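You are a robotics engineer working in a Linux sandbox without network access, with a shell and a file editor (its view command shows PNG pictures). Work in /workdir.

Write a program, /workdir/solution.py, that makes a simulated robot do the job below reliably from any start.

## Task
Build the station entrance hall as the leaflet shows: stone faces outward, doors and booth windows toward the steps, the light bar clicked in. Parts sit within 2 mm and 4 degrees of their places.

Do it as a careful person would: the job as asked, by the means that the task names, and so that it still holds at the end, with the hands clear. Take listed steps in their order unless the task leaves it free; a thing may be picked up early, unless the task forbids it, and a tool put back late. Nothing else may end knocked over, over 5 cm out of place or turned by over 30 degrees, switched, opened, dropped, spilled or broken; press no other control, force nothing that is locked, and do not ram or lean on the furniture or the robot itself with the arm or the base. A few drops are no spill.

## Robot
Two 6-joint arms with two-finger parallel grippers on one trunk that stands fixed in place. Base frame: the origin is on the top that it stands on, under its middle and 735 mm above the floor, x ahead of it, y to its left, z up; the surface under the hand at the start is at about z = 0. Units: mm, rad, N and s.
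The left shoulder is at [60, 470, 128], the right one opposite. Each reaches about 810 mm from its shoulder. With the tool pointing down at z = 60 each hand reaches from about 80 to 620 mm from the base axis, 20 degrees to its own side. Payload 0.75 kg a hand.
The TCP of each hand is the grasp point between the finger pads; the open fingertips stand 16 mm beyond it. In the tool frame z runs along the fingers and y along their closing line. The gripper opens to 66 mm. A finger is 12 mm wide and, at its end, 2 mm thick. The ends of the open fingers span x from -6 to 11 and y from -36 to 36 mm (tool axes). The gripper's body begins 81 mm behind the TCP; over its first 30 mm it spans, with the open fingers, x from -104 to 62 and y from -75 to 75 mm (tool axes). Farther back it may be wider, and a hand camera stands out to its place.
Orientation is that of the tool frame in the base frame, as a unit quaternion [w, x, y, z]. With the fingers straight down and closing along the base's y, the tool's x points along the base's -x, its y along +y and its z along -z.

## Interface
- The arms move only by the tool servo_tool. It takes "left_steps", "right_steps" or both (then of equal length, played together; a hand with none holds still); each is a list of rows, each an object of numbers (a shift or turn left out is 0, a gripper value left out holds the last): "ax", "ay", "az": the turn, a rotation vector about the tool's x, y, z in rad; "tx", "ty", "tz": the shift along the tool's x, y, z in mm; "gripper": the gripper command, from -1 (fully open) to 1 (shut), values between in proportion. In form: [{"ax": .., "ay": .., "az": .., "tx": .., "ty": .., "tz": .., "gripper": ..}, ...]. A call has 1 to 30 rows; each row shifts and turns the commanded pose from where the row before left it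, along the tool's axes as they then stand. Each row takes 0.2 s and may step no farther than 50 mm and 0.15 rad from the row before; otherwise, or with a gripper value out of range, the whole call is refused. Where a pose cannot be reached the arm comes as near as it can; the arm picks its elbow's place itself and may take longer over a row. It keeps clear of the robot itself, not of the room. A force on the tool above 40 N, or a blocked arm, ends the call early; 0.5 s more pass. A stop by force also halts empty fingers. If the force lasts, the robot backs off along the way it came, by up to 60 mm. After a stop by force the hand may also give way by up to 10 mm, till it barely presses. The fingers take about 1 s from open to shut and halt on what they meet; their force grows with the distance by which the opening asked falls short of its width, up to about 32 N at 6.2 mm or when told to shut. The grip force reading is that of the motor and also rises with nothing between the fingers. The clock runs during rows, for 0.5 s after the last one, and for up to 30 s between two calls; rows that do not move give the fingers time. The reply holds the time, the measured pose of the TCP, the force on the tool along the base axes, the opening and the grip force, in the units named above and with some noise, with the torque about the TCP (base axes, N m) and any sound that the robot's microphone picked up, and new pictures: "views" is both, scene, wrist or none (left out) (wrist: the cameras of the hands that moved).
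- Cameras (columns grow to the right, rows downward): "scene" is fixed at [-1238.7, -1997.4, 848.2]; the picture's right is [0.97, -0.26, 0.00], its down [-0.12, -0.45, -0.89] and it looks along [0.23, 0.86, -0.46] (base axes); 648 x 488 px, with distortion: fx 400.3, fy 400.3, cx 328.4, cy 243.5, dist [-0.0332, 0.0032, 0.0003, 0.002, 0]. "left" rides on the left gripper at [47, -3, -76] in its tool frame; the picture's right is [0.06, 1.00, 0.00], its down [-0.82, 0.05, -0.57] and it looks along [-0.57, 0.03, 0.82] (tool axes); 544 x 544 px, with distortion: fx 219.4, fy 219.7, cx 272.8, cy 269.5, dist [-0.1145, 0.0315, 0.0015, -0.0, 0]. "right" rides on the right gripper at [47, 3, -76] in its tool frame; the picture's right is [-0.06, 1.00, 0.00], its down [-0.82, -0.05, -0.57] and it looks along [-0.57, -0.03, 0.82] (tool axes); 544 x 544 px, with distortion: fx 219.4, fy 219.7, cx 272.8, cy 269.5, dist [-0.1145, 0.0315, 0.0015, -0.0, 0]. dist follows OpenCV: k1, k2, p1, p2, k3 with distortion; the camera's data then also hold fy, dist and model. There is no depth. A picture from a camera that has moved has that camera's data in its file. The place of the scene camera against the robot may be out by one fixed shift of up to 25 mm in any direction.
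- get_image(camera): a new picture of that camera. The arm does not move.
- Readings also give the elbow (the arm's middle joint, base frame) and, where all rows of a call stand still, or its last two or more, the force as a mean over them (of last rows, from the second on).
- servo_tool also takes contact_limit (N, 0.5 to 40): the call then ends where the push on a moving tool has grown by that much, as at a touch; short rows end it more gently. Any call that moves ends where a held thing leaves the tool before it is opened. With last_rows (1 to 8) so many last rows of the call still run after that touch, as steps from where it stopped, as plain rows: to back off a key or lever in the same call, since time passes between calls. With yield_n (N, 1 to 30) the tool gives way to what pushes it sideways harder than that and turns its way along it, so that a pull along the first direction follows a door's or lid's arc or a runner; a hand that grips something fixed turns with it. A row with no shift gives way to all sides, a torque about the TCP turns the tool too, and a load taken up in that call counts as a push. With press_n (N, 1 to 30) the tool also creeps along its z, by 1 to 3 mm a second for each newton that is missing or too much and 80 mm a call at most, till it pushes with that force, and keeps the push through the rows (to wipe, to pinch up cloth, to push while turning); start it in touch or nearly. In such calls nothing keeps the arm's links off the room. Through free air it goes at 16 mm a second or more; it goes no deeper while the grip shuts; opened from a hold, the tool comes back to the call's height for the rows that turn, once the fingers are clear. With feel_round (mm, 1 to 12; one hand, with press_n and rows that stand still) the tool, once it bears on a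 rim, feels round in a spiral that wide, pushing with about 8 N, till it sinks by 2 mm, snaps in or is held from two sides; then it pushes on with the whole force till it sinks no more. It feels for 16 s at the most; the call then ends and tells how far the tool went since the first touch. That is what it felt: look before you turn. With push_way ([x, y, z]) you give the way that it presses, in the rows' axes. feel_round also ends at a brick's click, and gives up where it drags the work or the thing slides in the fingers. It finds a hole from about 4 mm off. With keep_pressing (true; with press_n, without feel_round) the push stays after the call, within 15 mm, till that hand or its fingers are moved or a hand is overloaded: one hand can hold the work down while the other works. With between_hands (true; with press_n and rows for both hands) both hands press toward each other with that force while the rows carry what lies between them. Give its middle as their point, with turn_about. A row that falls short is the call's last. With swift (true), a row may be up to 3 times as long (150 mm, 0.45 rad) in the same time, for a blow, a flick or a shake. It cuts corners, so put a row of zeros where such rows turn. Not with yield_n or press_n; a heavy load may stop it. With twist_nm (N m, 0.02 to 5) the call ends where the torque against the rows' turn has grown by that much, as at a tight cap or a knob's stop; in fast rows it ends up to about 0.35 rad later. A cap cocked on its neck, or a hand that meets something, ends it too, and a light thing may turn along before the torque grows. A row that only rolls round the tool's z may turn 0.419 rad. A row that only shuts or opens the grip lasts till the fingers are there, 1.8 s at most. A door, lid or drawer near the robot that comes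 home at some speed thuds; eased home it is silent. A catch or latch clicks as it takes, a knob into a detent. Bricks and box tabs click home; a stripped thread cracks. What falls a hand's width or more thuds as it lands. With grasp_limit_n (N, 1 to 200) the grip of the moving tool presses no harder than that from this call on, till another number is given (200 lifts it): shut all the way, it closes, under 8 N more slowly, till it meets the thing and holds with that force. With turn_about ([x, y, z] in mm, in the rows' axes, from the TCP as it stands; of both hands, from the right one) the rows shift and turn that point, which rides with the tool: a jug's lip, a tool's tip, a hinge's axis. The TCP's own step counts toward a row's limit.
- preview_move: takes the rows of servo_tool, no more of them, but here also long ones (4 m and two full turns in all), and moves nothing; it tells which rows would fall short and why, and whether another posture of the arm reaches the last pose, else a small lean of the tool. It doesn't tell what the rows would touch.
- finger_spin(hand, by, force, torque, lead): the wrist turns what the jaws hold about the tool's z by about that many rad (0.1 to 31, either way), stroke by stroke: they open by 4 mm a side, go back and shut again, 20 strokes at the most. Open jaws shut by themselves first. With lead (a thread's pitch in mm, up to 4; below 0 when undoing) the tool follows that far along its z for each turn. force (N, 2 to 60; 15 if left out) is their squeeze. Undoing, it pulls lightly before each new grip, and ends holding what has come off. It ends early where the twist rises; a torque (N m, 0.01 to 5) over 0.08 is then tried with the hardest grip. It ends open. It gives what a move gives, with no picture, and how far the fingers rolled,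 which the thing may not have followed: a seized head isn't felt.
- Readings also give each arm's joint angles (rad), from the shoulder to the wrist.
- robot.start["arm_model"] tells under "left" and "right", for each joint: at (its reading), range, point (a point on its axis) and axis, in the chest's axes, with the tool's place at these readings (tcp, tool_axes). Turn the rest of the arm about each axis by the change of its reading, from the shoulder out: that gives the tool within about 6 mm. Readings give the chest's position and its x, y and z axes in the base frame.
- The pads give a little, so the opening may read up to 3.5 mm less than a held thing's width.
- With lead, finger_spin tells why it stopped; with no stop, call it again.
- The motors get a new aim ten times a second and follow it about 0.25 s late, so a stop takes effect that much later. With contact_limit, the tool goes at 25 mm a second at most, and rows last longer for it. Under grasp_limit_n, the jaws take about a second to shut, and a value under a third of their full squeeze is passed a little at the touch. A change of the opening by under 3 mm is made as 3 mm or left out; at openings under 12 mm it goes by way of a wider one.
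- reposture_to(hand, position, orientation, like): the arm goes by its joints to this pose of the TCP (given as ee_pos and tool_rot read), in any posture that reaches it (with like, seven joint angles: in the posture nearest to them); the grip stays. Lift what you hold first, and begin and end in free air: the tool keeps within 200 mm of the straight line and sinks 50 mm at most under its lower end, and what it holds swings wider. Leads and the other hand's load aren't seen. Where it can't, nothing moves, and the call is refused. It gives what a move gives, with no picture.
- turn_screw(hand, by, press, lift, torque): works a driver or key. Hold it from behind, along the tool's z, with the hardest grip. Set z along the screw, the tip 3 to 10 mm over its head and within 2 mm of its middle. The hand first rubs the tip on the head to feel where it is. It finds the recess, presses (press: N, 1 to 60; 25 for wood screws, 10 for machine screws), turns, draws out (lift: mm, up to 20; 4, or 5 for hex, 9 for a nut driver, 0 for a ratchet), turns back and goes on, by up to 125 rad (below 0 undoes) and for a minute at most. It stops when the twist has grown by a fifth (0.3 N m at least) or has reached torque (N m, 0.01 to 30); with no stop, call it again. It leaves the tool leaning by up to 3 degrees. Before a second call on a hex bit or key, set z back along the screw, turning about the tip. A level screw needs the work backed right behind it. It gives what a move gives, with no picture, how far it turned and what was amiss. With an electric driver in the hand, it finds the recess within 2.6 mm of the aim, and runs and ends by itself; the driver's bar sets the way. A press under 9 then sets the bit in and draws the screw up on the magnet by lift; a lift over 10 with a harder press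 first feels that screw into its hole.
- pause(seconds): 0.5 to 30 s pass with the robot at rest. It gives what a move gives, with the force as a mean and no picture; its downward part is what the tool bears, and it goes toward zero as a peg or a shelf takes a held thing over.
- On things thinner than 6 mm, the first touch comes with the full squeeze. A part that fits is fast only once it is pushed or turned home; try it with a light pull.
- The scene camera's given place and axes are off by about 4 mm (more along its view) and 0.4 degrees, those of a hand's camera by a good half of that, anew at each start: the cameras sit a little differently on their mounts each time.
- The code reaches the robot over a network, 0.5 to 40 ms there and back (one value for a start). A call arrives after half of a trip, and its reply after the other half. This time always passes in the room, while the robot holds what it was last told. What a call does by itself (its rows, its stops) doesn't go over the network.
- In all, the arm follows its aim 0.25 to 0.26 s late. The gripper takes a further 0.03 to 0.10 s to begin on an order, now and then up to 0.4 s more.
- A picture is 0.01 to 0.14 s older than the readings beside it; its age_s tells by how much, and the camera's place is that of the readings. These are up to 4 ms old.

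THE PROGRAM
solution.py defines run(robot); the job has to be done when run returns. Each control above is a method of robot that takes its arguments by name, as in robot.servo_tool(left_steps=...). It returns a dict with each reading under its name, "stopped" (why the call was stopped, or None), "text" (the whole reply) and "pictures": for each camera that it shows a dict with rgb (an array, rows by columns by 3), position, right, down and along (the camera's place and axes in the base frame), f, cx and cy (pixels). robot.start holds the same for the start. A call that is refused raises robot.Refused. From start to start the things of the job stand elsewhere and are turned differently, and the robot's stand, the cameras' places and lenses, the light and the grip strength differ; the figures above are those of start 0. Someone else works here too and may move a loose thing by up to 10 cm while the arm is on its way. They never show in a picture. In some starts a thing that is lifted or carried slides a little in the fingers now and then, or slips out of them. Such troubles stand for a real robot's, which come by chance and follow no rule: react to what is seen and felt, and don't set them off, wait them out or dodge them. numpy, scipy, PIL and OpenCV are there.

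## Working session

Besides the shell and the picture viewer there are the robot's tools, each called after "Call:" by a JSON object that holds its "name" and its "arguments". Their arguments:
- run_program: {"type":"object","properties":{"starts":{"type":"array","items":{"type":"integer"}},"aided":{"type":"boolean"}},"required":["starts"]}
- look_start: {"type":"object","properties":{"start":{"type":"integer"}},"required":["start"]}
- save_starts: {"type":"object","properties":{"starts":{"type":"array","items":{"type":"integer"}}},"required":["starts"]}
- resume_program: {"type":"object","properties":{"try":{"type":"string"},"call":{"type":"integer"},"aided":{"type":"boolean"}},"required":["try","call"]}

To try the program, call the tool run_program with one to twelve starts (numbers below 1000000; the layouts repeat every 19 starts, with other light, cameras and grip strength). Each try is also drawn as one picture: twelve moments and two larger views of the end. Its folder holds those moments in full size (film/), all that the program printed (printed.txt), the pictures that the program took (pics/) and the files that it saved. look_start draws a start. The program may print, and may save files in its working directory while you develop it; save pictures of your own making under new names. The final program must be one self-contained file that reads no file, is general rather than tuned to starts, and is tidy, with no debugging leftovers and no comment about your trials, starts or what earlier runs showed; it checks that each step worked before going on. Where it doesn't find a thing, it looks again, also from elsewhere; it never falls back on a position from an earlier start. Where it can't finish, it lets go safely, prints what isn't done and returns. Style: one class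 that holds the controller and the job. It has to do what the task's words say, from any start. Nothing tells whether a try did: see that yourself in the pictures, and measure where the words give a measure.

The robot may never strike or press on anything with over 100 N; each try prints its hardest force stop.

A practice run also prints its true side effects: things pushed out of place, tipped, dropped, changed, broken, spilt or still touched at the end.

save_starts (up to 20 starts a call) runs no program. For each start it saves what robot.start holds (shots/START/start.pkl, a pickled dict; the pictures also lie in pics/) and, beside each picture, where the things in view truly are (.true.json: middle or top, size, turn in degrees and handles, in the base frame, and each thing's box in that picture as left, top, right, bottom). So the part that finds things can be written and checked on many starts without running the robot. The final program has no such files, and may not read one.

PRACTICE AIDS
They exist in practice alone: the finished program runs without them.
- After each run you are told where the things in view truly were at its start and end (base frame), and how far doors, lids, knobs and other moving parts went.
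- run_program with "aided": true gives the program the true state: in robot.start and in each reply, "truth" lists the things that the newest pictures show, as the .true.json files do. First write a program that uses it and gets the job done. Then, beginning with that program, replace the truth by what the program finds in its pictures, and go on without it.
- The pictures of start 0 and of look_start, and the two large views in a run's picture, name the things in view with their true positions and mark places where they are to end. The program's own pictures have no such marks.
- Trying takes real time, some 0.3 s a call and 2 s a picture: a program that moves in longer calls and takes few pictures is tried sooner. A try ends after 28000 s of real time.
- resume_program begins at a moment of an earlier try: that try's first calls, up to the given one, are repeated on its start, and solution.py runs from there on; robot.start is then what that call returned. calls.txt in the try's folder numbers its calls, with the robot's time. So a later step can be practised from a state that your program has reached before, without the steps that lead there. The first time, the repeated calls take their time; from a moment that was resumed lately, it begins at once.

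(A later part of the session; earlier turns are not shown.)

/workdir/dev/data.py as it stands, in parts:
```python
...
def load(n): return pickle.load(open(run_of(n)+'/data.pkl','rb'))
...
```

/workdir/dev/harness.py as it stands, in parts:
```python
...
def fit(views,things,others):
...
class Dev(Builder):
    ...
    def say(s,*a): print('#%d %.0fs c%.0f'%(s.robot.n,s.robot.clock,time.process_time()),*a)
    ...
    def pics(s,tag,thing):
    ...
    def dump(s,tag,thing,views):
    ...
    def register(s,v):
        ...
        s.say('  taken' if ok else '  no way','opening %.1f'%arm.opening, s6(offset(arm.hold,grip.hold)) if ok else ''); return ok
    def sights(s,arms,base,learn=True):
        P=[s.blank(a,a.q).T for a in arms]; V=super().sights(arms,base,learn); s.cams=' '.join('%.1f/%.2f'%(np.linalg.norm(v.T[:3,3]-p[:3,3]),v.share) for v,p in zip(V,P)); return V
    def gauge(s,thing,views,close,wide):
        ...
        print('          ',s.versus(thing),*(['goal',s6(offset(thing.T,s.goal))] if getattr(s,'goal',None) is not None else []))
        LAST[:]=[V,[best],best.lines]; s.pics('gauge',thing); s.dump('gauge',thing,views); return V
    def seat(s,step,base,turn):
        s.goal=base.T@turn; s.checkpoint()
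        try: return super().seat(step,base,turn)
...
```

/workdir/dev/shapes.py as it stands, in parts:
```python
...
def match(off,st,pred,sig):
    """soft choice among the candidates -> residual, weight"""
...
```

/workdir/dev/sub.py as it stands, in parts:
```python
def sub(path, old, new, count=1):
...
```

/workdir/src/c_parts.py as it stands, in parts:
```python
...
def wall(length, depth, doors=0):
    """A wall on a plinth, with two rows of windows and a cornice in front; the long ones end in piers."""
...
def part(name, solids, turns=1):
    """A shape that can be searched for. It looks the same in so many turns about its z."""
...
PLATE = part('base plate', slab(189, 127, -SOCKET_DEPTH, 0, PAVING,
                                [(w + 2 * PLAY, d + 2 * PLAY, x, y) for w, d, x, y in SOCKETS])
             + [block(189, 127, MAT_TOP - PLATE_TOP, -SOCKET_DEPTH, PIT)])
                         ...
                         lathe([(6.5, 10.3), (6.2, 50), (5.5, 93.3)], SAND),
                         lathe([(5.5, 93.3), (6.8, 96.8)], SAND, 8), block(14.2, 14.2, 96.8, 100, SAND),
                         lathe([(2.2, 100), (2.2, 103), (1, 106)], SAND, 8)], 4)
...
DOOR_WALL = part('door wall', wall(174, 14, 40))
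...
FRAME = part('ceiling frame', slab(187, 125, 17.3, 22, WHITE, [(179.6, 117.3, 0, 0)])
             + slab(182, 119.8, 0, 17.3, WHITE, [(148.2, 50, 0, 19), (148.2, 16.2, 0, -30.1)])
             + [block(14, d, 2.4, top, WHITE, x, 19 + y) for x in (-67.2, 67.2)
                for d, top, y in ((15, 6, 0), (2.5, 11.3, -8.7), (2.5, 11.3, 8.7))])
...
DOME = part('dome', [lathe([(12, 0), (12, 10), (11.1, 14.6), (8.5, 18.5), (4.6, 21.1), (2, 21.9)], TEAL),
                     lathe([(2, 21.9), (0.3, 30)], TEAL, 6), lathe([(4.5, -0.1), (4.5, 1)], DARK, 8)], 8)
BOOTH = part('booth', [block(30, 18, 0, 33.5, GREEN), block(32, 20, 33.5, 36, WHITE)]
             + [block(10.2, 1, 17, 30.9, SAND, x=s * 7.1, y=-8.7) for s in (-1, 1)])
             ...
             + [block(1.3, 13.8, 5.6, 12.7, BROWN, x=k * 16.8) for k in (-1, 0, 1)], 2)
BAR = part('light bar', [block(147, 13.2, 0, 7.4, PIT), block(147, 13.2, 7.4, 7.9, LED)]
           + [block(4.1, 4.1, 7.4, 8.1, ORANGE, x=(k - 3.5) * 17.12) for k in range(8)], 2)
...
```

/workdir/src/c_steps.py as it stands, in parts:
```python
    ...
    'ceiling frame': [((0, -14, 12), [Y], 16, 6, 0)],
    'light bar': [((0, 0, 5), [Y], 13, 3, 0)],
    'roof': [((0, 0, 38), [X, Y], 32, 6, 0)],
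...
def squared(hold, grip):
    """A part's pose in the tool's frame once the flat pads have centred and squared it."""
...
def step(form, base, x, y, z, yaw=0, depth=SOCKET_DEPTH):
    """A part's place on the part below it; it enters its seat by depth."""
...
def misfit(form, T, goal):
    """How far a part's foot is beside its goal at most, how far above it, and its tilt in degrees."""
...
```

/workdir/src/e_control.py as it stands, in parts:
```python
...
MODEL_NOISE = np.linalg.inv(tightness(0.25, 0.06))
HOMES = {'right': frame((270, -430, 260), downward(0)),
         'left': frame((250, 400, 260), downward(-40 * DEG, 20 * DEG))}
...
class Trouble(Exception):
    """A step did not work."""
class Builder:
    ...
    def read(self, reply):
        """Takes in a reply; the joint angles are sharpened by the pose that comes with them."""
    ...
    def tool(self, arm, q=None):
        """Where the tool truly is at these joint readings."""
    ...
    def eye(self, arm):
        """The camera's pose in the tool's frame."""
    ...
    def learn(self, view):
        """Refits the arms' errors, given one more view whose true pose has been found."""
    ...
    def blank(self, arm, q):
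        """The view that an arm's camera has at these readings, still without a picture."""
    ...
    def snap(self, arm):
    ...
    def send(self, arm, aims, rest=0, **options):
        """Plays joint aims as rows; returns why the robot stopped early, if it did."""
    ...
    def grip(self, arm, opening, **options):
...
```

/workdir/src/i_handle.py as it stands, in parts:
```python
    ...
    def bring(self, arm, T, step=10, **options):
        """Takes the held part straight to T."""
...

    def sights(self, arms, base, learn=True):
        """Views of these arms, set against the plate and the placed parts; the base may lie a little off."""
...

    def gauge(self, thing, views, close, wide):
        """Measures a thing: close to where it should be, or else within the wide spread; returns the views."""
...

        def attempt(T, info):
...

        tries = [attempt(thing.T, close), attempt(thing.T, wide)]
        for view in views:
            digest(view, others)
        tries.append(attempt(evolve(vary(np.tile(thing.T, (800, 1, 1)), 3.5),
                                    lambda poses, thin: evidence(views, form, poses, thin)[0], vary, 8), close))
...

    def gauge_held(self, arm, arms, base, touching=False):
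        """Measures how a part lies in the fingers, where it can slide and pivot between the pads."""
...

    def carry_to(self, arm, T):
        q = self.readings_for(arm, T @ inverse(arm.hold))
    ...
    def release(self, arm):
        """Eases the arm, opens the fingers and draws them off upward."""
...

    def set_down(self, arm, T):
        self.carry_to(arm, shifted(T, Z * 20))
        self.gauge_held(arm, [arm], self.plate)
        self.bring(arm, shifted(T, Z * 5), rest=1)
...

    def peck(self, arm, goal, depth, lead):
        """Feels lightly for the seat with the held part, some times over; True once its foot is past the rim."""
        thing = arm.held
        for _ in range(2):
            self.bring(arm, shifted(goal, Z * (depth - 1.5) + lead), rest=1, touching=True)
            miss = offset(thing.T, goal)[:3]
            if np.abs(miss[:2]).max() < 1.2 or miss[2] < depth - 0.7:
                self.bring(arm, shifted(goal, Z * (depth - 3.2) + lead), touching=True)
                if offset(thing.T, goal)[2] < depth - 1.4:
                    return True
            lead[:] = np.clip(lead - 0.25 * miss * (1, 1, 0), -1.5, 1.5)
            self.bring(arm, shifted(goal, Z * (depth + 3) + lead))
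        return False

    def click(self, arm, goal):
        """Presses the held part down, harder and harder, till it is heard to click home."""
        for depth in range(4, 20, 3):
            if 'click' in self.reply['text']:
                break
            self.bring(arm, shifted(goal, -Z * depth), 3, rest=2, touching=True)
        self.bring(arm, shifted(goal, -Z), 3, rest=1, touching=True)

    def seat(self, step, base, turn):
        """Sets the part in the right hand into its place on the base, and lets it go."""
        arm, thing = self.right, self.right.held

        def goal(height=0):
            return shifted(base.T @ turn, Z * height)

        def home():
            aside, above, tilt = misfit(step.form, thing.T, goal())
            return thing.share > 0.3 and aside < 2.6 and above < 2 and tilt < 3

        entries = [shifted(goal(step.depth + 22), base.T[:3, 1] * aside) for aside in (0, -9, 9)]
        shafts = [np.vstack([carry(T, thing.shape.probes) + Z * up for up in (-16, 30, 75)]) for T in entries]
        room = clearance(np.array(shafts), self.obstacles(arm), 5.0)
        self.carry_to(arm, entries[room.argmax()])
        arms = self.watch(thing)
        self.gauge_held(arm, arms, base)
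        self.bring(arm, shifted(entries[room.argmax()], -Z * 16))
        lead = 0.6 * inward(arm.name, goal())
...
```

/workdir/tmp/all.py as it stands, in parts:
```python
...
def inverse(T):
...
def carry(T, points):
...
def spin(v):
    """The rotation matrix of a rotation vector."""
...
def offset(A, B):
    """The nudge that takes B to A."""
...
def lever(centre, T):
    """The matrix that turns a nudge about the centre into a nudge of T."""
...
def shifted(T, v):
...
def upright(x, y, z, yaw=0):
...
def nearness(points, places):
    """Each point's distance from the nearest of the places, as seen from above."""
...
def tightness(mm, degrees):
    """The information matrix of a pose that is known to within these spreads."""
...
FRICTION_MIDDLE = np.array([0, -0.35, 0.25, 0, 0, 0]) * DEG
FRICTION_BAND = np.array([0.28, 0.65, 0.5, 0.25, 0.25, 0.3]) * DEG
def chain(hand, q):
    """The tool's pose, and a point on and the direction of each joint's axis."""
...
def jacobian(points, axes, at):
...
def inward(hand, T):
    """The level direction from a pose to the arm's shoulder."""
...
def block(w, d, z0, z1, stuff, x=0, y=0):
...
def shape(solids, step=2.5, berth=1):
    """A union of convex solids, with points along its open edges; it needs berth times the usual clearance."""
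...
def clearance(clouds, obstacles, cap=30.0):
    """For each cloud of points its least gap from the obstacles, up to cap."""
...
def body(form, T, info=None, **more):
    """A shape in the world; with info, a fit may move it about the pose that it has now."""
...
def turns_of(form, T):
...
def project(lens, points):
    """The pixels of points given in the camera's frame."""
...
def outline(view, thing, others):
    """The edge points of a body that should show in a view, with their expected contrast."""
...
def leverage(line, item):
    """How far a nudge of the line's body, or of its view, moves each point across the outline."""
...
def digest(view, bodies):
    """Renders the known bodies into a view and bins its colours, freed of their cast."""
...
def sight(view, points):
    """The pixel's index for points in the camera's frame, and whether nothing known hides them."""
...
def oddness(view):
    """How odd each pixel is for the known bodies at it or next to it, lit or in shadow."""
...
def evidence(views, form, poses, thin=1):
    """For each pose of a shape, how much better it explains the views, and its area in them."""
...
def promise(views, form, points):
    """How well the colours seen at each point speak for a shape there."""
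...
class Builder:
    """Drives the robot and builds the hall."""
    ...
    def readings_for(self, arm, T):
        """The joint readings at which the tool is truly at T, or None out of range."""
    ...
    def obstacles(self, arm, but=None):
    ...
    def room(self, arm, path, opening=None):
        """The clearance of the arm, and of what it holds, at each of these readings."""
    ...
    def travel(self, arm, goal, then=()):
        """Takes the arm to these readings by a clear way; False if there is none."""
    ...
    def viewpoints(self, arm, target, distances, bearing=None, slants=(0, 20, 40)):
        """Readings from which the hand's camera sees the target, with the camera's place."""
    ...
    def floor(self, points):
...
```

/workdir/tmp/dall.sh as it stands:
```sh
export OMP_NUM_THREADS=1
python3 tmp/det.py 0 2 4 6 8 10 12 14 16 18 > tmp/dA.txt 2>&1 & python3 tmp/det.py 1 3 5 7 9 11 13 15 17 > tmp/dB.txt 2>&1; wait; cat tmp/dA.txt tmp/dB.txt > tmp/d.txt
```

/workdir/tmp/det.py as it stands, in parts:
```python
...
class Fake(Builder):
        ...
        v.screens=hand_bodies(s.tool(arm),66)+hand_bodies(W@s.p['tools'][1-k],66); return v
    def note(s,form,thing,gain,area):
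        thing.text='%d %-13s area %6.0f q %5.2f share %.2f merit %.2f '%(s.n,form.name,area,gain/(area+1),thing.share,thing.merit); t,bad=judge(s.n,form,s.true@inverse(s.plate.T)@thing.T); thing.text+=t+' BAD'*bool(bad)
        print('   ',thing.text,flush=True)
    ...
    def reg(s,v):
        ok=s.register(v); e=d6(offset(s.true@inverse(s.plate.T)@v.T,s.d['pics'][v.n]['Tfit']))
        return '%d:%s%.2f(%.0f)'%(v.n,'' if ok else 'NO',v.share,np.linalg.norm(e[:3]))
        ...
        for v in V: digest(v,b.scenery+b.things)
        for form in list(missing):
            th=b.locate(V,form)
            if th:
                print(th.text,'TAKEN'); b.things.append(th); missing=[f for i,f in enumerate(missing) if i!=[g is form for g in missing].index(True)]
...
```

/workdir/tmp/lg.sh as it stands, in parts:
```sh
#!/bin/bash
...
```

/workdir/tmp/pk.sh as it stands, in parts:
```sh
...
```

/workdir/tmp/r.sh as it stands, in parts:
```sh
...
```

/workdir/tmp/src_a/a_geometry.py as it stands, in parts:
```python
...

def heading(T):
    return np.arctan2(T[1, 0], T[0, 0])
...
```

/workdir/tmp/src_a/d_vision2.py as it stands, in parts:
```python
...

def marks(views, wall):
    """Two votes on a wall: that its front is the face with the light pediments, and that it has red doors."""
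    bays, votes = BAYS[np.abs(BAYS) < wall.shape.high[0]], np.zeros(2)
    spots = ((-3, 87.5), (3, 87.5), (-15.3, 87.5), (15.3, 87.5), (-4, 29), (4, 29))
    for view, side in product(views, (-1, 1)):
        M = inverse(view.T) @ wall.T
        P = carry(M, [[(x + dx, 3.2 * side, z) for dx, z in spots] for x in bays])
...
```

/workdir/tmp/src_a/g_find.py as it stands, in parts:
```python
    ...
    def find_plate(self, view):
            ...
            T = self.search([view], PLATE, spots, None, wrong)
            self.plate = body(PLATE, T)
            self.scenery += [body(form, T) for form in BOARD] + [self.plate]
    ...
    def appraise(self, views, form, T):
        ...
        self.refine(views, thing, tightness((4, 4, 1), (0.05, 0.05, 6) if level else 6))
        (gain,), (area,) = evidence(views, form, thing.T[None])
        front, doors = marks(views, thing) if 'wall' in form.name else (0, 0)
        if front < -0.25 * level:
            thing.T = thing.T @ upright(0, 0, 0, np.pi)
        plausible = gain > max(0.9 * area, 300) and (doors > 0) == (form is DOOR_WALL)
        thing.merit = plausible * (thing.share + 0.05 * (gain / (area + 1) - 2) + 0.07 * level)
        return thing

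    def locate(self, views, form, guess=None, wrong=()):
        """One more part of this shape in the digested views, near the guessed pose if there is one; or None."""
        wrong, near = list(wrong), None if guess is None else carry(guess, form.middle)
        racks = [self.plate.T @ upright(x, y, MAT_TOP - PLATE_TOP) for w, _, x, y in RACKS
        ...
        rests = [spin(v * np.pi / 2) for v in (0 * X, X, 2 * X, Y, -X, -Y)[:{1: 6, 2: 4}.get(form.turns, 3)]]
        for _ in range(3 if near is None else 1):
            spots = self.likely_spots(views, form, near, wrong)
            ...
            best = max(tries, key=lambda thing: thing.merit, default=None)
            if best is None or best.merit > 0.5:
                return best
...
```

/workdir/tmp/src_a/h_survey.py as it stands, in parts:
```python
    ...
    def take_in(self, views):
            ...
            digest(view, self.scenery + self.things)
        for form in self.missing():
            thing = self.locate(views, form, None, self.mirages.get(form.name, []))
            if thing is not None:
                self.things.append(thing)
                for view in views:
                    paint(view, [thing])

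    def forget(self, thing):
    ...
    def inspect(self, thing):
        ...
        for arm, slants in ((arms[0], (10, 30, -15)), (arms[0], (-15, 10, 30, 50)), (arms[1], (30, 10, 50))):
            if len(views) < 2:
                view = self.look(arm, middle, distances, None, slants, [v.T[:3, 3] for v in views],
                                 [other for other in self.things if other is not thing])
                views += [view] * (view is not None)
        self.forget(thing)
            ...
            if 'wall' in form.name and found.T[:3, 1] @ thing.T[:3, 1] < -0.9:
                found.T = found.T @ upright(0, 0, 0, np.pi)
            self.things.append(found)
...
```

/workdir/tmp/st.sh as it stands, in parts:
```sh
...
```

```bash
cd /workdir; sed -i 's/block(14.2, 14.2, 96.8/block(14.5, 14.5, 96.8/' src/c_parts.py; python - <<'EOF'
import sys; sys.path[:0]=['dev']
from sub import sub
sub('tmp/det.py',"""    def note(s,form,thing,gain,area):
""","""    def appraise(s,views,form,T):
        thing=super().appraise(views,form,T); (gain,),(area,)=evidence(views,form,thing.T[None]); s.note(form,thing,gain,area); return thing
    def note(s,form,thing,gain,area):
""")
sub('tmp/det.py',"ok=s.register(v);","n=len(s.fixes); s.register(v); ok=len(s.fixes)>n;")
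EOF
cat tmp/gt.py | head -8; rm -rf tmp/src_b; cp -r src tmp/src_b; (SRC=/workdir/tmp/src_b bash tmp/dall.sh > /dev/null 2>&1 &)
cat > tmp/e.py <<'EOF'
import sys; sys.path[:0]=['dev']
from sub import sub
H='src/i_handle.py'
s=open(H).read()
a=s.index('    def sights('); b=s.index('    def gauge(')
s=s[:a]+'''    def sights(self, arms, learn=True):
        """Views of these arms, set against the plate and the placed parts, whose poses are measured anew."""
        views, placed = [self.snap(arm) for arm in arms], [thing for thing in self.things if thing.done]
        for thing in placed:
            thing.prior, thing.info = thing.place, SOCKET_SLACK if thing.base is self.plate else STOREY_SLACK
        fit(views, [self.plate] + placed, self.scenery + self.things)
        for thing in placed:
            thing.info = None
        for view in views:
            if learn and view.count > 50 and view.share > 0.55:
                self.learn(view)
            view.prior, view.info = view.T, np.linalg.inv(view.spread + 0.2 * MODEL_NOISE)
        return views

'''+s[b:]
a=s.index('    def gauge_held('); b=s.index('    def carry_to(')
s=s[:a]+'''    def play(self, arm, info):
        """The covariance of the held part's pose, from the tightness of its pinch in the tool's axes."""
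        pads = lever(carry(arm.held.T, arm.grip.point), arm.held.T) @ np.kron(np.eye(2), self.tool(arm)[:3, :3])
        return pads @ np.linalg.inv(info) @ pads.T

    def gauge_held(self, arm, arms, touching=False):
        """Measures how a part lies in the fingers, where it can slide and pivot between the pads."""
        thing, views = arm.held, self.sights(arms, not touching)
        thing.T = views[0].T @ inverse(self.eye(arm)) @ squared(self.eye(arm) @ arm.seen, arm.grip)
        camera = lever(views[0].T[:3, 3], thing.T)
        camera = camera @ np.linalg.inv(views[0].info) @ camera.T
        views = self.gauge(thing, views, *(np.linalg.inv(self.play(arm, info) + camera) for info in (FIRM, SLID)))
        if thing.share < 0.3:
            raise Trouble(f'the {thing.shape.name} cannot be made out in the hand')
        arm.hold, arm.seen = inverse(self.tool(arm)) @ thing.T, inverse(views[0].T) @ thing.T

    def watch(self, T):
        """Brings the left camera to where it tells most about the part in the right hand, once that is at T."""
        thing, spots = self.right.held, []

        def insight(arm, q):
            line = outline(self.blank(arm, q), body(thing.shape, T), self.obstacles(self.right)[:-len(self.things)]
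                           + [other for other in self.things if other is not thing])
            J = leverage(line, line.thing)
            return J.T * line.span @ J

        known = np.linalg.inv(self.play(self.right, SLID)) + insight(self.right, self.right.q)
        weights = np.r_[1, 1, 0.3, 0, 0, thing.shape.high[0] ** 2]
        for q, _ in self.viewpoints(self.left, carry(T, thing.shape.middle * (1, 1, 0.5)),
                                    (230, 280, 340, 420), None, (35, 50, 65)):
            if self.room(self.left, [q])[0] > 28:
                spots.append((np.diag(np.linalg.inv(known + insight(self.left, q))) @ weights, q))
        for _, q in sorted(spots, key=lambda spot: spot[0])[:6]:
            if self.travel(self.left, q):
                return self.arms
        return [self.right]

'''.replace('''self.obstacles(self.right)[:-len(self.things)]
                           + [other for other in self.things if other is not thing])''','''others)''').replace('''        thing, spots = self.right.held, []
''','''        thing, spots = self.right.held, []
        others = self.scenery + [other for other in self.things if other is not thing]
''')+s[b:]
s=s.replace("self.gauge_held(arm, [arm], self.plate)","self.gauge_held(arm, [arm])")
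a=s.index('    def peck(')
s=s[:a]+'''    def peck(self, arm, goal, depth, lead):
        """Feels lightly for the seat with the held part; True once its foot is well past the rim.

        The aim leads the goal sideways by lead, which is adjusted to the miss.
        """
        for push in (1.5, 3.2, 4.6):
            self.bring(arm, shifted(goal, Z * (depth - push) + lead), rest=1, touching=True)
            miss = offset(arm.held.T, goal)[:3]
            if miss[2] < depth - 2.3:
                return True
            if arm.force[2] > 5.5 or (np.abs(miss[:2]).max() > 1.3 and miss[2] > depth - 0.7):
                break
        lead[:2] = np.clip(lead - 0.25 * miss, -1.5, 1.5)[:2]
        self.bring(arm, shifted(goal, Z * (depth + 3) + lead))
        return False

    def press(self, arm, forces):
        """Bears straight down with these forces in turn, till a snap is heard, and eases off; True after a snap."""
        start, (T, points, axes) = self.tool(arm), chain(arm.name, arm.q)
        J = jacobian(points, axes, T[:3, 3])
        give = -J[2] / STIFFNESS
        aim, heard = arm.q + FRICTION_MIDDLE + FRICTION_BAND * np.clip(give / 0.0003, -1, 1), []
        for force in forces:
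            stopped = self.send(arm, [aim + give * force], rest=2)
            heard.append('snap' in self.reply['text'] or 'click' in self.reply['text'])
            if stopped or any(heard[:-1]):
                break
            aim = aim - 0.6 * np.linalg.solve(J, offset(self.tool(arm), start) * (1, 1, 0, 1, 1, 1))
        self.send(arm, [arm.q + FRICTION_MIDDLE + 0.5 * give], rest=1)
        return any(heard)

    def seat(self, step, base, turn):
        """Sets the part in the right hand into its place on the base, and lets it go."""
        arm, thing = self.right, self.right.held
        thing.base, thing.place, clicked = base, base.place @ turn, step.form is not BAR

        def goal(height=0):
            return shifted(base.T @ turn, Z * height)

        def home(aside, above):
            miss = misfit(step.form, thing.T, goal())
            return clicked and thing.share > 0.3 and miss[0] < aside and miss[1] < above and miss[2] < 4

        entries = [shifted(goal(step.depth + 22), base.T[:3, 1] * aside) for aside in (0, -9, 9)]
        shafts = [np.vstack([carry(T, thing.shape.probes) + Z * up for up in (-16, 30, 75)]) for T in entries]
        entry = entries[clearance(np.array(shafts), self.obstacles(arm), 5.0).argmax()]
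        self.carry_to(arm, entry)
        arms = self.watch(goal(step.depth + 4))
        self.gauge_held(arm, arms)
        self.bring(arm, shifted(entry, -Z * 16))
        lead = 0.6 * inward(arm.name, goal())
        for aside in PECKS:
            self.bring(arm, goal(step.depth + 4), rest=1)
            self.gauge_held(arm, arms)
            if any(self.peck(arm, shifted(goal(), aside), step.depth, lead) for _ in range(2)):
                self.bring(arm, goal(), 3, touching=True)
                clicked |= self.press(arm, [4] if clicked else range(4, 34, 4))
                self.gauge_held(arm, arms, True)
                if home(3, 3):
                    break
                self.bring(arm, shifted(thing.T, Z * max(step.depth + 3 - offset(thing.T, goal())[2], 3)))
        else:
            raise Trouble(f'the {step.form.name} does not go into its place')
        if base is not self.plate and step.form is not DOME or step.form is FRAME:
            self.centre(arm, arms)
        self.release(arm)
        thing.T = goal()
        self.gauge(thing, self.sights(arms), tightness(0.7, 0.7), tightness(3, 4))
        if not home(2.5, 2.2):
            raise Trouble(f'the {step.form.name} has not stayed in its place')
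        thing.done = True

    def centre(self, arm, arms):
        """The upper storeys sway on the walls and columns: leads them back over the plate by the held part."""
        thing = arm.held
        for _ in range(4):
            if misfit(thing.shape, thing.T, thing.place)[0] < 0.8:
                break
            self.bring(arm, shifted(thing.place, Z * offset(thing.T, thing.place)[2]), rest=1)
            self.gauge_held(arm, arms, True)
'''
open(H,'w').write(s)
sub('src/e_control.py',"HOMES = {","""STIFFNESS = np.array([43, 265, 227, 10, 37, 10]) * 1100.0  # of the joints, in N mm per rad
# How tightly a placed part keeps its pose; how a held one does, if it sits firm and if it has slid.
SOCKET_SLACK, STOREY_SLACK = tightness((0.35, 0.35, 0.2), (0.6, 0.6, 0.3)), tightness((1.5, 1.5, 0.4), (0.2, 0.2, 0.4))
FIRM, SLID = tightness((1, 0.35, 1), (0.5, 1.5, 0.35)), tightness((4, 0.5, 4), (0.8, 7, 0.5))
PECKS = [0 * X, 0 * X] + [spin(Z * k * 2.4) @ Y * (1 + 0.06 * k) for k in range(10)]
HOMES = {""")
sub('src/g_find.py',"self.plate = body(PLATE, T)","self.plate = body(PLATE, T, place=T)")
sub('src/c_steps.py',"[((0, 0, 5), [Y], 13, 3, 0)]","[((x, 0, 5), [Y], 13, 3, abs(x) / 14) for x in (0, -58, 58)]")
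D='dev/harness.py'
sub(D,"def sights(s,arms,base,learn=True):","def sights(s,arms,learn=True):")
sub(D,"super().sights(arms,base,learn)","super().sights(arms,learn)")
sub(D,"s.goal=base.T@turn;","s.goal=base.place@turn;")
sub(D,"    def set_down(","""    def press(s,arm,forces):
        n=len(s.robot.log); T=s.tool(arm); r=super().press(arm,forces); P=[np.array(x[3]['right_ee_pos'])-s.robot.log[n-1][3]['right_ee_pos'] for x in s.robot.log[n:]]
        s.say('  press',r,' '.join('(%.1f %.1f %.1f)F%.0f'%(*p,x[3]['right_contact_force'][2]) for p,x in zip(P,s.robot.log[n:]))); return r
    def watch(s,T):
        r=super().watch(T); s.say('  watch from',(s.blank(s.left,s.left.q).T[:3,3]-T[:3,3]).round(),len(r)); return r
    def set_down(""")
EOF
python tmp/e.py; sleep 420; grep -c . tmp/dA.txt tmp/dB.txt
```

```text
"""ground truth bodies per layout, refined by edge fit; pickled poses"""
import sys; sys.path[:0]=['dev','tmp']
from lab import *
from data import *
SH={'double bench':BENCH,'ticket booth':BOOTH,'window wall':WINDOW_WALL,'door wall':DOOR_WALL,'short side wall':SIDE_WALL,'column':COLUMN,'ceiling frame':FRAME,'light bar':BAR,'gabled roof':ROOF,'clock turret':TURRET,'dome':DOME}
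TR=pickle.load(open('/workdir/tmp/truth.pkl','rb'))
def scenery(n):
    P=upright(352,-200-100*(n in(13,14,15)),21,-90*DEG); return [body(f,np.eye(4)) for f in ROOM]+[body(f,P) for f in BOARD+[PLATE]]
tmp/dA.txt:427
tmp/dB.txt:433
```

```bash
cd /workdir; sleep 200; pgrep -f det.py; cat tmp/dA.txt tmp/dB.txt > tmp/d.txt; grep 'BAD TAKEN\|Error' tmp/d.txt; grep 'missing' tmp/d.txt | grep -v '\[\]'; grep plate tmp/d.txt | grep -c '\['; grep '^ *10 light' tmp/d.txt | head -8; grep 'light bar.*TAKEN' tmp/d.txt | cut -c1-70
```

```text
7509
2 booth         area    985 q  2.28 share 0.81 merit 0.89 d [-1.8  0.5 -1.1] yaw 179.9 tilt 0/0 BAD TAKEN
18 booth         area   1474 q  2.44 share 0.84 merit 0.93 d [-1.8  0.1  0.2] yaw 178.5 tilt 0/0 BAD TAKEN
17 turret        area   1220 q  1.72 share 0.63 merit 0.62 d [  84.8 -129.6    2.3] yaw -19.4 tilt 53/0 BAD TAKEN
17 booth         area   2877 q  1.41 share 0.47 merit 0.51 d [-83.7 129.9   0.8] yaw 19.0 tilt 0/0 BAD TAKEN
2 missing ['bench'] 75s
10 missing ['light bar'] 70s
19
    10 light bar     area   2822 q  1.56 share 0.28 merit 0.33 d [413.3  -8.8  10.6] yaw -76.6 tilt 0/0 BAD
    10 light bar     area   3064 q  1.45 share 0.29 merit 0.27 d [409.6  -5.4  13.8] yaw -75.7 tilt 12/0 BAD
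    10 light bar     area   2386 q  0.46 share 0.33 merit 0.00 d [412.2  -1.9  12. ] yaw -67.0 tilt 85/0 BAD
    10 light bar     area   2746 q  0.09 share 0.43 merit 0.00 d [413.  -10.2  10.3] yaw -78.6 tilt 172/0 BAD
    10 light bar     area   7202 q -0.05 share 0.36 merit 0.00 d [337.7 -17.3  79.4] yaw -66.7 tilt 94/0 BAD
    10 light bar     area   2792 q  1.41 share 0.30 merit 0.34 d [412.9 -31.3   9.3] yaw 84.2 tilt 0/0 BAD
    10 light bar     area   3694 q  1.31 share 0.36 merit 0.32 d [391.2 -35.   19.2] yaw 80.4 tilt 20/0 BAD
    10 light bar     area   3308 q  0.85 share 0.34 merit 0.00 d [407.6 -40.6  12.5] yaw 73.1 tilt 57/0 BAD
0 light bar     area   2290 q  2.90 share 0.83 merit 0.94 d [ 1.   1.5
2 light bar     area   9355 q  3.30 share 0.78 merit 0.92 d [ 0.5 -0. 
4 light bar     area   9708 q  3.25 share 0.84 merit 0.97 d [0.7 0.  0
6 light bar     area   9487 q  3.37 share 0.82 merit 0.96 d [ 0.6 -0. 
8 light bar     area   2144 q  2.97 share 0.78 merit 0.90 d [ 0.9  1.2
12 light bar     area   8574 q  3.12 share 0.86 merit 0.99 d [0.6 0.2 
14 light bar     area   8986 q  3.41 share 0.82 merit 0.96 no truth [ 
16 light bar     area   9286 q  3.04 share 0.87 merit 0.99 no truth [ 
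18 light bar     area   9600 q  3.40 share 0.84 merit 0.98 d [0.4 0.  
1 light bar     area   6760 q  3.03 share 0.86 merit 0.98 no truth [45
3 light bar     area   8232 q  3.26 share 0.78 merit 0.92 d [ 0.5 -0.1
5 light bar     area   9343 q  3.27 share 0.82 merit 0.96 d [0.4 0.  0
7 light bar     area   9337 q  3.09 share 0.87 merit 0.99 d [ 0.6 -0. 
9 light bar     area   7033 q  2.08 share 0.82 merit 0.82 no truth [ 1
11 light bar     area   9335 q  3.25 share 0.85 merit 0.99 d [ 0.5 -0.
13 light bar     area   8811 q  3.21 share 0.88 merit 1.01 d [ 0.7  0.
15 light bar     area   9050 q  3.11 share 0.89 merit 1.01 d [ 0.5 -0.
17 light bar     area   9372 q  3.30 share 0.79 merit 0.93 d [0.5 0.  
```

```bash
cd /workdir; grep 'BAD TAKEN\|Error' tmp/dB.txt | tail -3;  grep 'missing' tmp/dB.txt | tail -2; grep '^ *2 bench' tmp/d.txt | sort -k9 -n -r | head -4;  cat > tmp/t4.py <<'EOF'
from det import *
from gv import strip
def prep(n,m=21):
    b=Fake(n); V=[b.first()]
    for i in range(1,m): V.append(b.view(i)); b.reg(V[-1])
    return b,V
def crops(b,V,c,r=35,k=4,s=4):
    c=carry(b.plate.T@inverse(b.true),c); out=[]
    for v in sorted(V,key=lambda v:np.linalg.norm(v.T[:3,3]-c)):
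        P=carry(inverse(v.T),c); u=project(v.lens,P); h=int(r*220/np.linalg.norm(P))+6
        if P[2]>0 and h<u[0]<544-h and h<u[1]<400:
            x,y=u.astype(int); out.append(cv2.resize(np.clip(v.image[y-h:y+h,x-h:x+h][::-1,::-1,::-1]*1.15,0,255).astype(np.uint8),(220,220),interpolation=cv2.INTER_CUBIC))
    return np.hstack((out+[np.zeros((220,220,3),np.uint8)]*k)[:k])
if __name__=='__main__':
    rows=[]
    for n,name,r in((2,'ticket booth',30),(2,'double bench',35),(10,'light bar',90),(17,'ticket booth',35)):
        b,V=prep(n); T=[t for t in TR[n] if t['name']==name]; t=max(T,key=lambda t:t['tilt']); print(n,t['centre'],t['yaw'],t['tilt']); rows.append(crops(b,V,np.array(t['centre'],float),r,6))
    cv2.imwrite('tmp/m.png',np.vstack(rows))
EOF
bash tmp/r.sh t4 | grep -v plate
```

```text
17 turret        area   1220 q  1.72 share 0.63 merit 0.62 d [  84.8 -129.6    2.3] yaw -19.4 tilt 53/0 BAD TAKEN
17 booth         area   2877 q  1.41 share 0.47 merit 0.51 d [-83.7 129.9   0.8] yaw 19.0 tilt 0/0 BAD TAKEN
15 missing [] 46s
17 missing [] 67s
2 bench         area   1758 q  1.33 share 0.55 merit 0.59 d [-0.6 -0.8 -0.5] yaw 0.3 tilt 0/0 TAKEN
    2 bench         area   2633 q  0.69 share 0.38 merit 0.00 d [-0.8  0.8  1.3] yaw 0.6 tilt 0/24 BAD
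    2 bench         area   2507 q  0.80 share 0.41 merit 0.00 d [-1.5  1.7 -0.4] yaw -0.6 tilt 72/24 BAD
    2 bench         area   2497 q  1.46 share 0.53 merit 0.50 d [-1.7  1.2  0.9] yaw 0.1 tilt 24/24
2 [55.0, -101.0, 18.0] -177.0 0
2 [183.0, -33.0, 15.0] -16.0 24
10 [128.0, -170.0, 4.0] 83.0 0
17 [448.0, 41.0, 27.0] -40.0 0
```

View /workdir/tmp/m.png

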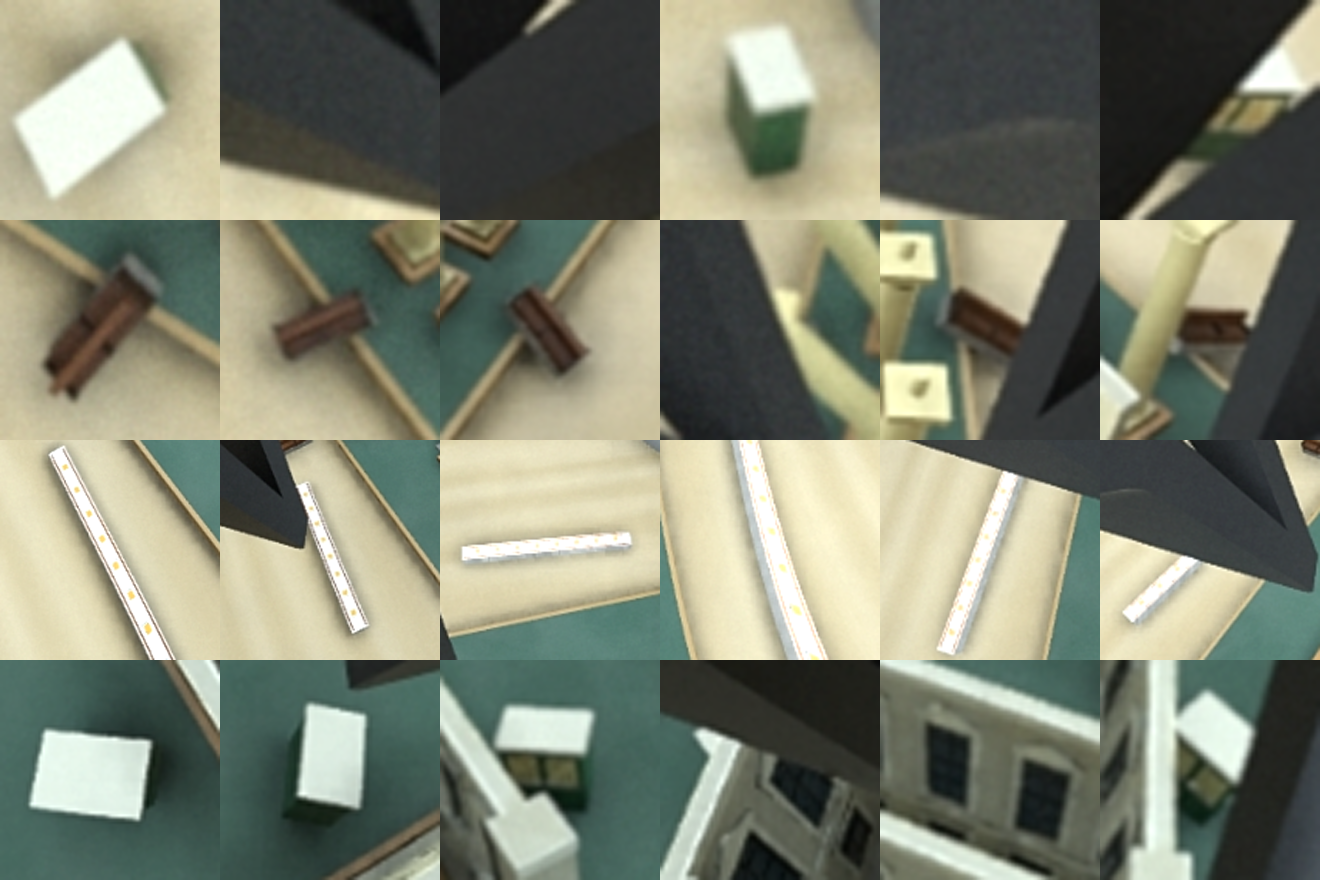

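```bash
cd /workdir; cat > tmp/t5.py <<'EOF'
from t4 import *
b,V=prep(10); W=b.plate.T@inverse(b.true)
things=[body(SH[t['name']],W@upright(*t['centre'][:2],t['foot_top_z'][0],t['yaw']*DEG),done=False) for t in TR[10] if t['name'] in SH]
bar=[t for t in things if t.shape is BAR][0]; b.things=[t for t in things if t is not bar]
for v in V: digest(v,b.scenery+b.things)
b.appraise(V,BAR,bar.T)
S=np.mgrid[-20:560:5.0,-700:400:5.0,0:1].reshape(3,-1).T; S[:,2]=b.floor(S); h=promise(V,BAR,S+Z*7)
print('near bar',np.sort(h[nearness(S,bar.T[:3,3])<80])[::-1][:40:8],'share of p',(h[nearness(S,bar.T[:3,3])<80]**3).sum()/(h**3).sum())
im=np.clip(h.reshape(116,-1)*120,0,255).astype(np.uint8)[::-1,::-1]; cv2.imwrite('tmp/m.png',cv2.resize(im,None,fx=3,fy=3,interpolation=0))
for v in V[:14]:
    P=carry(inverse(v.T)@bar.T,np.array([[8.5,0,8],[25,0,8],[0,25,0],[0,-25,0]])); px,seen,d=sight(v,P)
    if seen.all(): print(v.n,int(d[0]),v.image[:ROWS].reshape(-1,3)[px][[0,2]].astype(int).tolist(),oddness(v)[px].round(1),ODDNESS[LED,2,v.bins[px]][:2])
EOF
bash tmp/r.sh t5
```

```text
10 plate [ 5.7  -9.39  0.    0.    0.   -3.09] 0.90
    10 light bar     area   7100 q  0.85 share 0.79 merit 0.00 d [-1.8 -0.4  0. ] yaw 0.5 tilt 0/0
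near bar [2.12 1.93 1.8  1.52 1.19] share of p 0.7886541918361217
2 350 [[152, 142, 136], [163, 156, 128]] [2.3 2.3 0.2 0.2] [2.37 1.99]
4 335 [[218, 208, 175], [195, 188, 157]] [0.2 0.9 0.  0.1] [4.42 3.6 ]
5 357 [[240, 233, 206], [196, 188, 157]] [1.4 0.2 0.  0.1] [2.42 4.42]
7 348 [[252, 247, 224], [210, 201, 168]] [1.9 1.5 0.  0.1] [1.4  1.61]
10 303 [[212, 200, 162], [188, 181, 149]] [0.7 0.9 0.2 0. ] [5. 5.]
11 271 [[222, 195, 119], [197, 190, 157]] [4.8 4.2 0.  0.1] [5. 5.]
```

View /workdir/tmp/m.png

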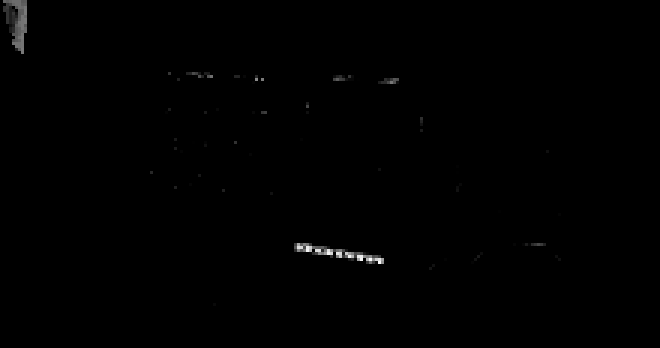

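```bash
cd /workdir; cat > tmp/dist.py <<'EOF'
import re,numpy as np,collections
G=collections.defaultdict(list);B=collections.defaultdict(list)
for l in open('tmp/d.txt'):
    m=re.match(r' *(\d+) (.+?) +area +(\d+) q +(\S+) share (\S+) merit (\S+) d \[(.*?)\]',l)
    if not m: continue
    d=np.linalg.norm([float(x) for x in m[7].split()]); r=(float(m[6]),float(m[5]),float(m[4]),int(m[1]))
    if 'TAKEN' in l and d<6: G[m[2]].append(r)
    elif d>25: B[m[2]].append(r)
for k in G: print('%-13s good'%k,[(a,n) for a,_,_,n in sorted(G[k])[:3]],'| wrong',sorted(B[k])[::-1][:3],'| hi share',sorted(B[k],key=lambda r:-r[1])[:1])
EOF
python tmp/dist.py
```

```text
roof          good [(0.9, 2), (0.93, 3), (0.94, 0)] | wrong [] | hi share []
ceiling frame good [(0.96, 3), (0.99, 2), (1.0, 14)] | wrong [] | hi share []
door wall     good [(0.76, 14), (0.77, 2), (0.79, 3)] | wrong [(0.0, 0.76, 2.13, 15), (0.0, 0.76, 2.05, 7), (0.0, 0.75, 2.1, 16)] | hi share [(0.0, 0.76, 2.05, 7)]
window wall   good [(0.74, 14), (0.76, 2), (0.77, 3)] | wrong [] | hi share []
side wall     good [(0.67, 2), (0.68, 3), (0.71, 0)] | wrong [] | hi share []
column        good [(0.61, 14), (0.61, 14), (0.62, 2)] | wrong [] | hi share []
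light bar     good [(0.9, 8), (0.92, 3), (0.92, 2)] | wrong [(0.34, 0.3, 1.41, 10), (0.33, 0.28, 1.56, 10), (0.32, 0.36, 1.31, 10)] | hi share [(0.0, 0.54, 1.42, 10)]
turret        good [(0.64, 3), (0.65, 8), (0.7, 2)] | wrong [(0.62, 0.63, 1.72, 17), (0.62, 0.63, 1.72, 17), (0.48, 0.47, 2.1, 17)] | hi share [(0.62, 0.63, 1.72, 17)]
booth         good [(0.83, 10), (0.84, 9), (0.87, 6)] | wrong [(0.51, 0.47, 1.41, 17), (0.51, 0.47, 1.41, 17), (0.44, 0.46, 1.57, 17)] | hi share [(0.0, 0.51, 0.75, 17)]
bench         good [(0.59, 2), (0.61, 3), (0.62, 3)] | wrong [(0.42, 0.4, 2.53, 14), (0.4, 0.38, 2.47, 14), (0.4, 0.37, 2.53, 14)] | hi share [(0.0, 0.86, 0.44, 2)]
dome          good [(0.62, 2), (0.63, 3), (0.65, 0)] | wrong [] | hi share []
```

```bash
cd /workdir; cat > tmp/e.py <<'EOF'
import sys; sys.path[:0]=['dev']
from sub import sub
G='src/g_find.py'
sub('src/c_parts.py',"block(147, 13.2, 0, 7.4, PIT)","block(147, 13.2, 0, 7.4, PAVING)")
sub(G,"""        (gain,), (area,) = evidence(views, form, thing.T[None])
        front, doors = marks(views, thing) if 'wall' in form.name else (0, 0)
        if front < -0.25 * level:
            thing.T = thing.T @ upright(0, 0, 0, np.pi)
        plausible = gain > max(0.9 * area, 300) and (doors > 0) == (form is DOOR_WALL)
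""","""        front, doors = marks(views, thing)
        if front < -0.25 * level:
            thing.T = thing.T @ HALF_TURN
        (gain,), (area,) = evidence(views, form, thing.T[None])
        plausible = gain > max((0.5 if form is BAR else 0.9) * area, 300) and (doors > 0) == (form is DOOR_WALL)
""")
sub(G,"""    def locate(self, views, form, guess=None, wrong=()):
        \"\"\"One more part of this shape in the digested views, near the guessed pose if there is one; or None.\"\"\"
""","""    def locate(self, views, form, guess=None, wrong=(), strict=False):
        \"\"\"One more part of this shape in the digested views, near the guessed pose if there is one; or None.\"\"\"
""")
sub(G,"range(3 if near is None else 1)","range(3 if near is None and not strict else 1)")
sub(G,"best.merit > 0.5:","best.merit > (0.72 if strict else 0.46):")
sub('src/d_vision2.py','''def marks(views, wall):
    """Two votes on a wall: that its front is the face with the light pediments, and that it has red doors."""
''','''def marks(views, thing):
    """Two votes on a part: that its front is where it is taken to be, and that it has red doors.

    The booth's front has the windows; a wall's stone face has light pediments over the upper windows.
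    """
    if thing.shape is BOOTH:
        return np.subtract(*evidence(views, BOOTH, np.array([thing.T, thing.T @ HALF_TURN]))[0]) / 100, 0
    if 'wall' not in thing.shape.name:
        return 0, 0
''')
sub('src/d_vision2.py',"wall.shape.high","thing.shape.high")
sub('src/d_vision2.py',"@ wall.T","@ thing.T")
sub('src/a_geometry.py',"def heading(","HALF_TURN = upright(0, 0, 0, np.pi)\n\n\ndef heading(")
S='src/h_survey.py'
sub(S,"found.T @ upright(0, 0, 0, np.pi)","found.T @ HALF_TURN")
sub(S,"""        for form in self.missing():
            thing = self.locate(views, form, None, self.mirages.get(form.name, []))
            if thing is not None:
                self.things.append(thing)
                for view in views:
                    paint(view, [thing])
""","""        for strict in (True, False):
            for form in self.missing():
                thing = self.locate(views, form, None, self.mirages.get(form.name, []), strict)
                if thing is not None:
                    self.things.append(thing)
                    for view in views:
                        paint(view, [thing])
""")
sub(S,"""            if len(views) < 2:
                view = self.look(arm, middle, distances, None, slants,""","""            if len(views) < 2:
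                face = thing.T[:3, 1] * np.sign(thing.T[:3, 1] @ (middle - SHOULDER[arm.name]))
                bearing = np.arctan2(face[1], face[0]) if form is BOOTH and not views else None
                view = self.look(arm, middle, distances, bearing, slants,""")
H='src/i_handle.py'
sub(H,"""        self.gauge(thing, self.sights(arms), tightness(0.7, 0.7), tightness(3, 4))
""","""        views = self.gauge(thing, self.sights(arms), tightness(0.7, 0.7), tightness(3, 4))
        if step.form is BOOTH and marks(views, thing)[0] < -0.5:
            thing.T = thing.T @ HALF_TURN
""")
sub(H,"""        tries = [attempt(thing.T, close), attempt(thing.T, wide)]
        for view in views:
            digest(view, others)
""","""        for view in views:
            digest(view, others)
        tries = [attempt(thing.T, close), attempt(thing.T, wide)]
""")
sub('tmp/det.py',"""        for form in list(missing):
            th=b.locate(V,form)
""","""        for strict in(True,False):
          for form in b.missing():
            th=b.locate(V,form,strict=strict)
""")
sub('dev/harness.py',"s.pics('gauge',thing);","thing.shape is BOOTH and print('    front vote %.1f'%marks(V,thing)[0]); s.pics('gauge',thing);")
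EOF
python tmp/e.py; export OMP_NUM_THREADS=1; (python3 tmp/det.py 2 10 3 > tmp/dA.txt 2>&1 & python3 tmp/det.py 17 18 9 > tmp/dB.txt 2>&1; wait); cat tmp/dA.txt tmp/dB.txt > tmp/d.txt; grep 'BAD TAKEN\|Error\|missing\|bar.*TAKEN' tmp/d.txt
```

```text
2 light bar     area   9354 q  3.64 share 0.78 merit 0.94 d [ 0.5 -0.   0.1] yaw -0.1 tilt 0/0 TAKEN
2 booth         area    984 q  2.29 share 0.80 merit 0.89 d [-1.8  0.5 -1.1] yaw 179.7 tilt 0/0 BAD TAKEN
2 missing [] 68s
10 light bar     area   5082 q  1.16 share 0.84 merit 0.87 d [-1.4 -0.2  0.1] yaw 0.6 tilt 0/0 TAKEN
10 missing [] 54s
3 light bar     area   8231 q  3.58 share 0.78 merit 0.93 d [ 0.5 -0.1  0.2] yaw -0.1 tilt 0/0 TAKEN
3 missing [] 66s
17 light bar     area   9372 q  3.62 share 0.79 merit 0.94 d [0.5 0.  0.2] yaw -0.1 tilt 0/0 TAKEN
17 missing [] 67s
18 light bar     area   9600 q  3.69 share 0.84 merit 1.00 d [0.4 0.  0.4] yaw -0.1 tilt 0/0 TAKEN
18 booth         area   1474 q  2.44 share 0.84 merit 0.94 d [-1.8  0.1  0.2] yaw 178.6 tilt 0/0 BAD TAKEN
18 missing [] 46s
9 light bar     area   7034 q  2.46 share 0.85 merit 0.87 no truth [ 183. -148.   13.] yaw 13 tilt 6 TAKEN
9 missing [] 50s
```

```bash
cd /workdir
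mkdir -p tmp/lay; cat >> tmp/det.py <<'EOF'
    W=b.true@inverse(b.plate.T); pickle.dump([(t.shape.name,W@t.T) for t in b.things],open('tmp/lay/%d.pkl'%n,'wb'))
EOF
cat > tmp/plan.py <<'EOF'
"""offline planning of whole jobs"""
from gv import *
class P(Builder):
    def __init__(s,n):
        s.start=pickle.load(open(f'shots/{n}/start.pkl','rb')); Builder.__init__(s,s); T=upright(352,-200-100*(n in(13,14,15)),21,-90*DEG)
        s.plate=body(PLATE,T,place=T); s.scenery+=[body(f,T) for f in BOARD]+[s.plate]
        s.things=[body(FORMS[k],T,done=False,racked=False) for k,T in pickle.load(open('tmp/lay/%d.pkl'%n,'rb'))]
        for a in s.arms: s.park(a)
    def park(s,arm): arm.q=s.readings_for(arm,HOMES[arm.name])
def up(T): return '%s%s'%('-+'[int(T[2,np.abs(T[2,:3]).argmax()]>0)],'xyz'[np.abs(T[2,:3]).argmax()])
if __name__=='__main__':
  for n in map(int,sys.argv[1:]):
    b=P(n); out=[]; t00=time.time()
    for i,step in enumerate(STEPS):
        base=next(t for t in [b.plate]+b.things if t.shape is step.base); C=[t for t in b.things if t.shape is step.form and not t.done]
        if not C: out.append('%d MISSING'%i); continue
        thing=min(C,key=lambda t:nearness(t.T[:3,3],SHOULDER['right'])); o='%d %s (%d %d %s)'%(i,step.form.name,*thing.T[:2,3],up(thing.T)); t0=time.time(); k=0
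        for k in range(5):
            p=next(b.plans(thing,turns_of(step.form,base.T@step.place)),None)
            if p is None: o+=' NONE'; k=9; break
            thing.T=p[2]
            if p[3]: break
            o+=' %s%.0f>(%d %d %s)'%(p[0].name[0],p[1].cost,*p[2][:2,3],up(p[2]))
        else: o+=' LOOP'
        thing.T=base.T@step.place; thing.done=True
        if k: out.append(o+' %.0fs'%(time.time()-t0))
    print(n,'; '.join(out),flush=True)
EOF
timeout 570 bash tmp/dall.sh; ls tmp/lay | wc -l
```

```text
18
```

```bash
cd /workdir; export OMP_NUM_THREADS=1; M=""; for n in $(seq 0 18); do [ -f tmp/lay/$n.pkl ] || M="$M $n"; done; echo $M; [ -n "$M" ] && python3 tmp/det.py $M > tmp/dC.txt; cat tmp/d[ABC].txt > tmp/d.txt; grep 'BAD TAKEN\|Error\|missing' tmp/d.txt | grep -v '\[\]'; (timeout 400 bash tmp/r.sh plan 0 2 4 6 8 10 12 14 16 18 > tmp/pA.txt 2>&1 & timeout 400 bash tmp/r.sh plan 1 3 5 7 9 11 13 15 17 > tmp/pB.txt 2>&1; wait); cat tmp/pA.txt tmp/pB.txt
```

```text
18
2 booth         area    984 q  2.29 share 0.80 merit 0.89 d [-1.8  0.5 -1.1] yaw 179.7 tilt 0/0 BAD TAKEN
13 turret        area    285 q  1.32 share 0.52 merit 0.49 d [164.9 166.6   4.4] yaw -4.8 tilt 50/0 BAD TAKEN
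18 booth         area   1474 q  2.44 share 0.84 merit 0.94 d [-1.8  0.1  0.2] yaw 178.6 tilt 0/0 BAD TAKEN
0 14 light bar (476 54 +z) l2>(130 -142 +z) 3s; 16 turret (470 -152 +z) NONE 7s
2 14 light bar (458 -200 +z) NONE 4s
4 14 light bar (458 -199 +z) NONE 4s; 16 turret (475 -81 +z) l4>(152 -208 +z) 4s
6 14 light bar (458 -200 +z) NONE 5s; 16 turret (455 113 +z) l0>(130 -98 +z) 3s
8 1 bench (170 -168 +y) r3>(159 -234 +y) r4>(218 -252 +z) 8s; 16 turret (185 20 +y) r3>(162 -204 +y) 4s
10 16 turret (474 -186 +z) NONE 6s; 17 dome (476 -254 +z) NONE 7s
12 1 bench (282 177 +z) l0>(152 -164 +z) 3s; 14 light bar (473 -175 +z) l9>(152 -142 +z) 4s
14 14 light bar (458 -300 +z) NONE 5s; 16 turret (318 85 +y) l1>(152 -230 +z) 2s
16 0 bench (183 -413 +z) r3>(152 -274 +z) 3s; 14 light bar (458 -199 +z) NONE 5s
18 14 light bar (458 -199 +z) NONE 5s
1 1 bench (451 43 +z) NONE 5s; 14 light bar (458 -75 +z) r6>(152 -186 +z) 3s
3 14 light bar (467 -118 +z) r6>(262 -384 +z) 3s; 17 dome (164 -381 -y) r4>(159 -208 -y) r3>(164 -222 -y) 8s
5 14 light bar (458 -199 +z) NONE 5s
7 14 light bar (458 -200 +z) NONE 5s; 16 turret (475 -81 +z) l4>(152 -208 +z) 4s
9 2 booth (175 -4 -x) r4>(217 -234 -x) r3>(152 -76 +z) 6s
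11 14 light bar (458 -200 +z) NONE 4s
13 14 light bar (459 -221 +z) r6>(152 -208 +z) 3s; 16 turret (491 298 +z) l0>(152 -98 +z) 2s
15 14 light bar (458 -300 +z) NONE 5s
17 2 booth (448 42 +z) l2>(130 -208 +z) 3s; 14 light bar (458 -199 +z) NONE 4s
```

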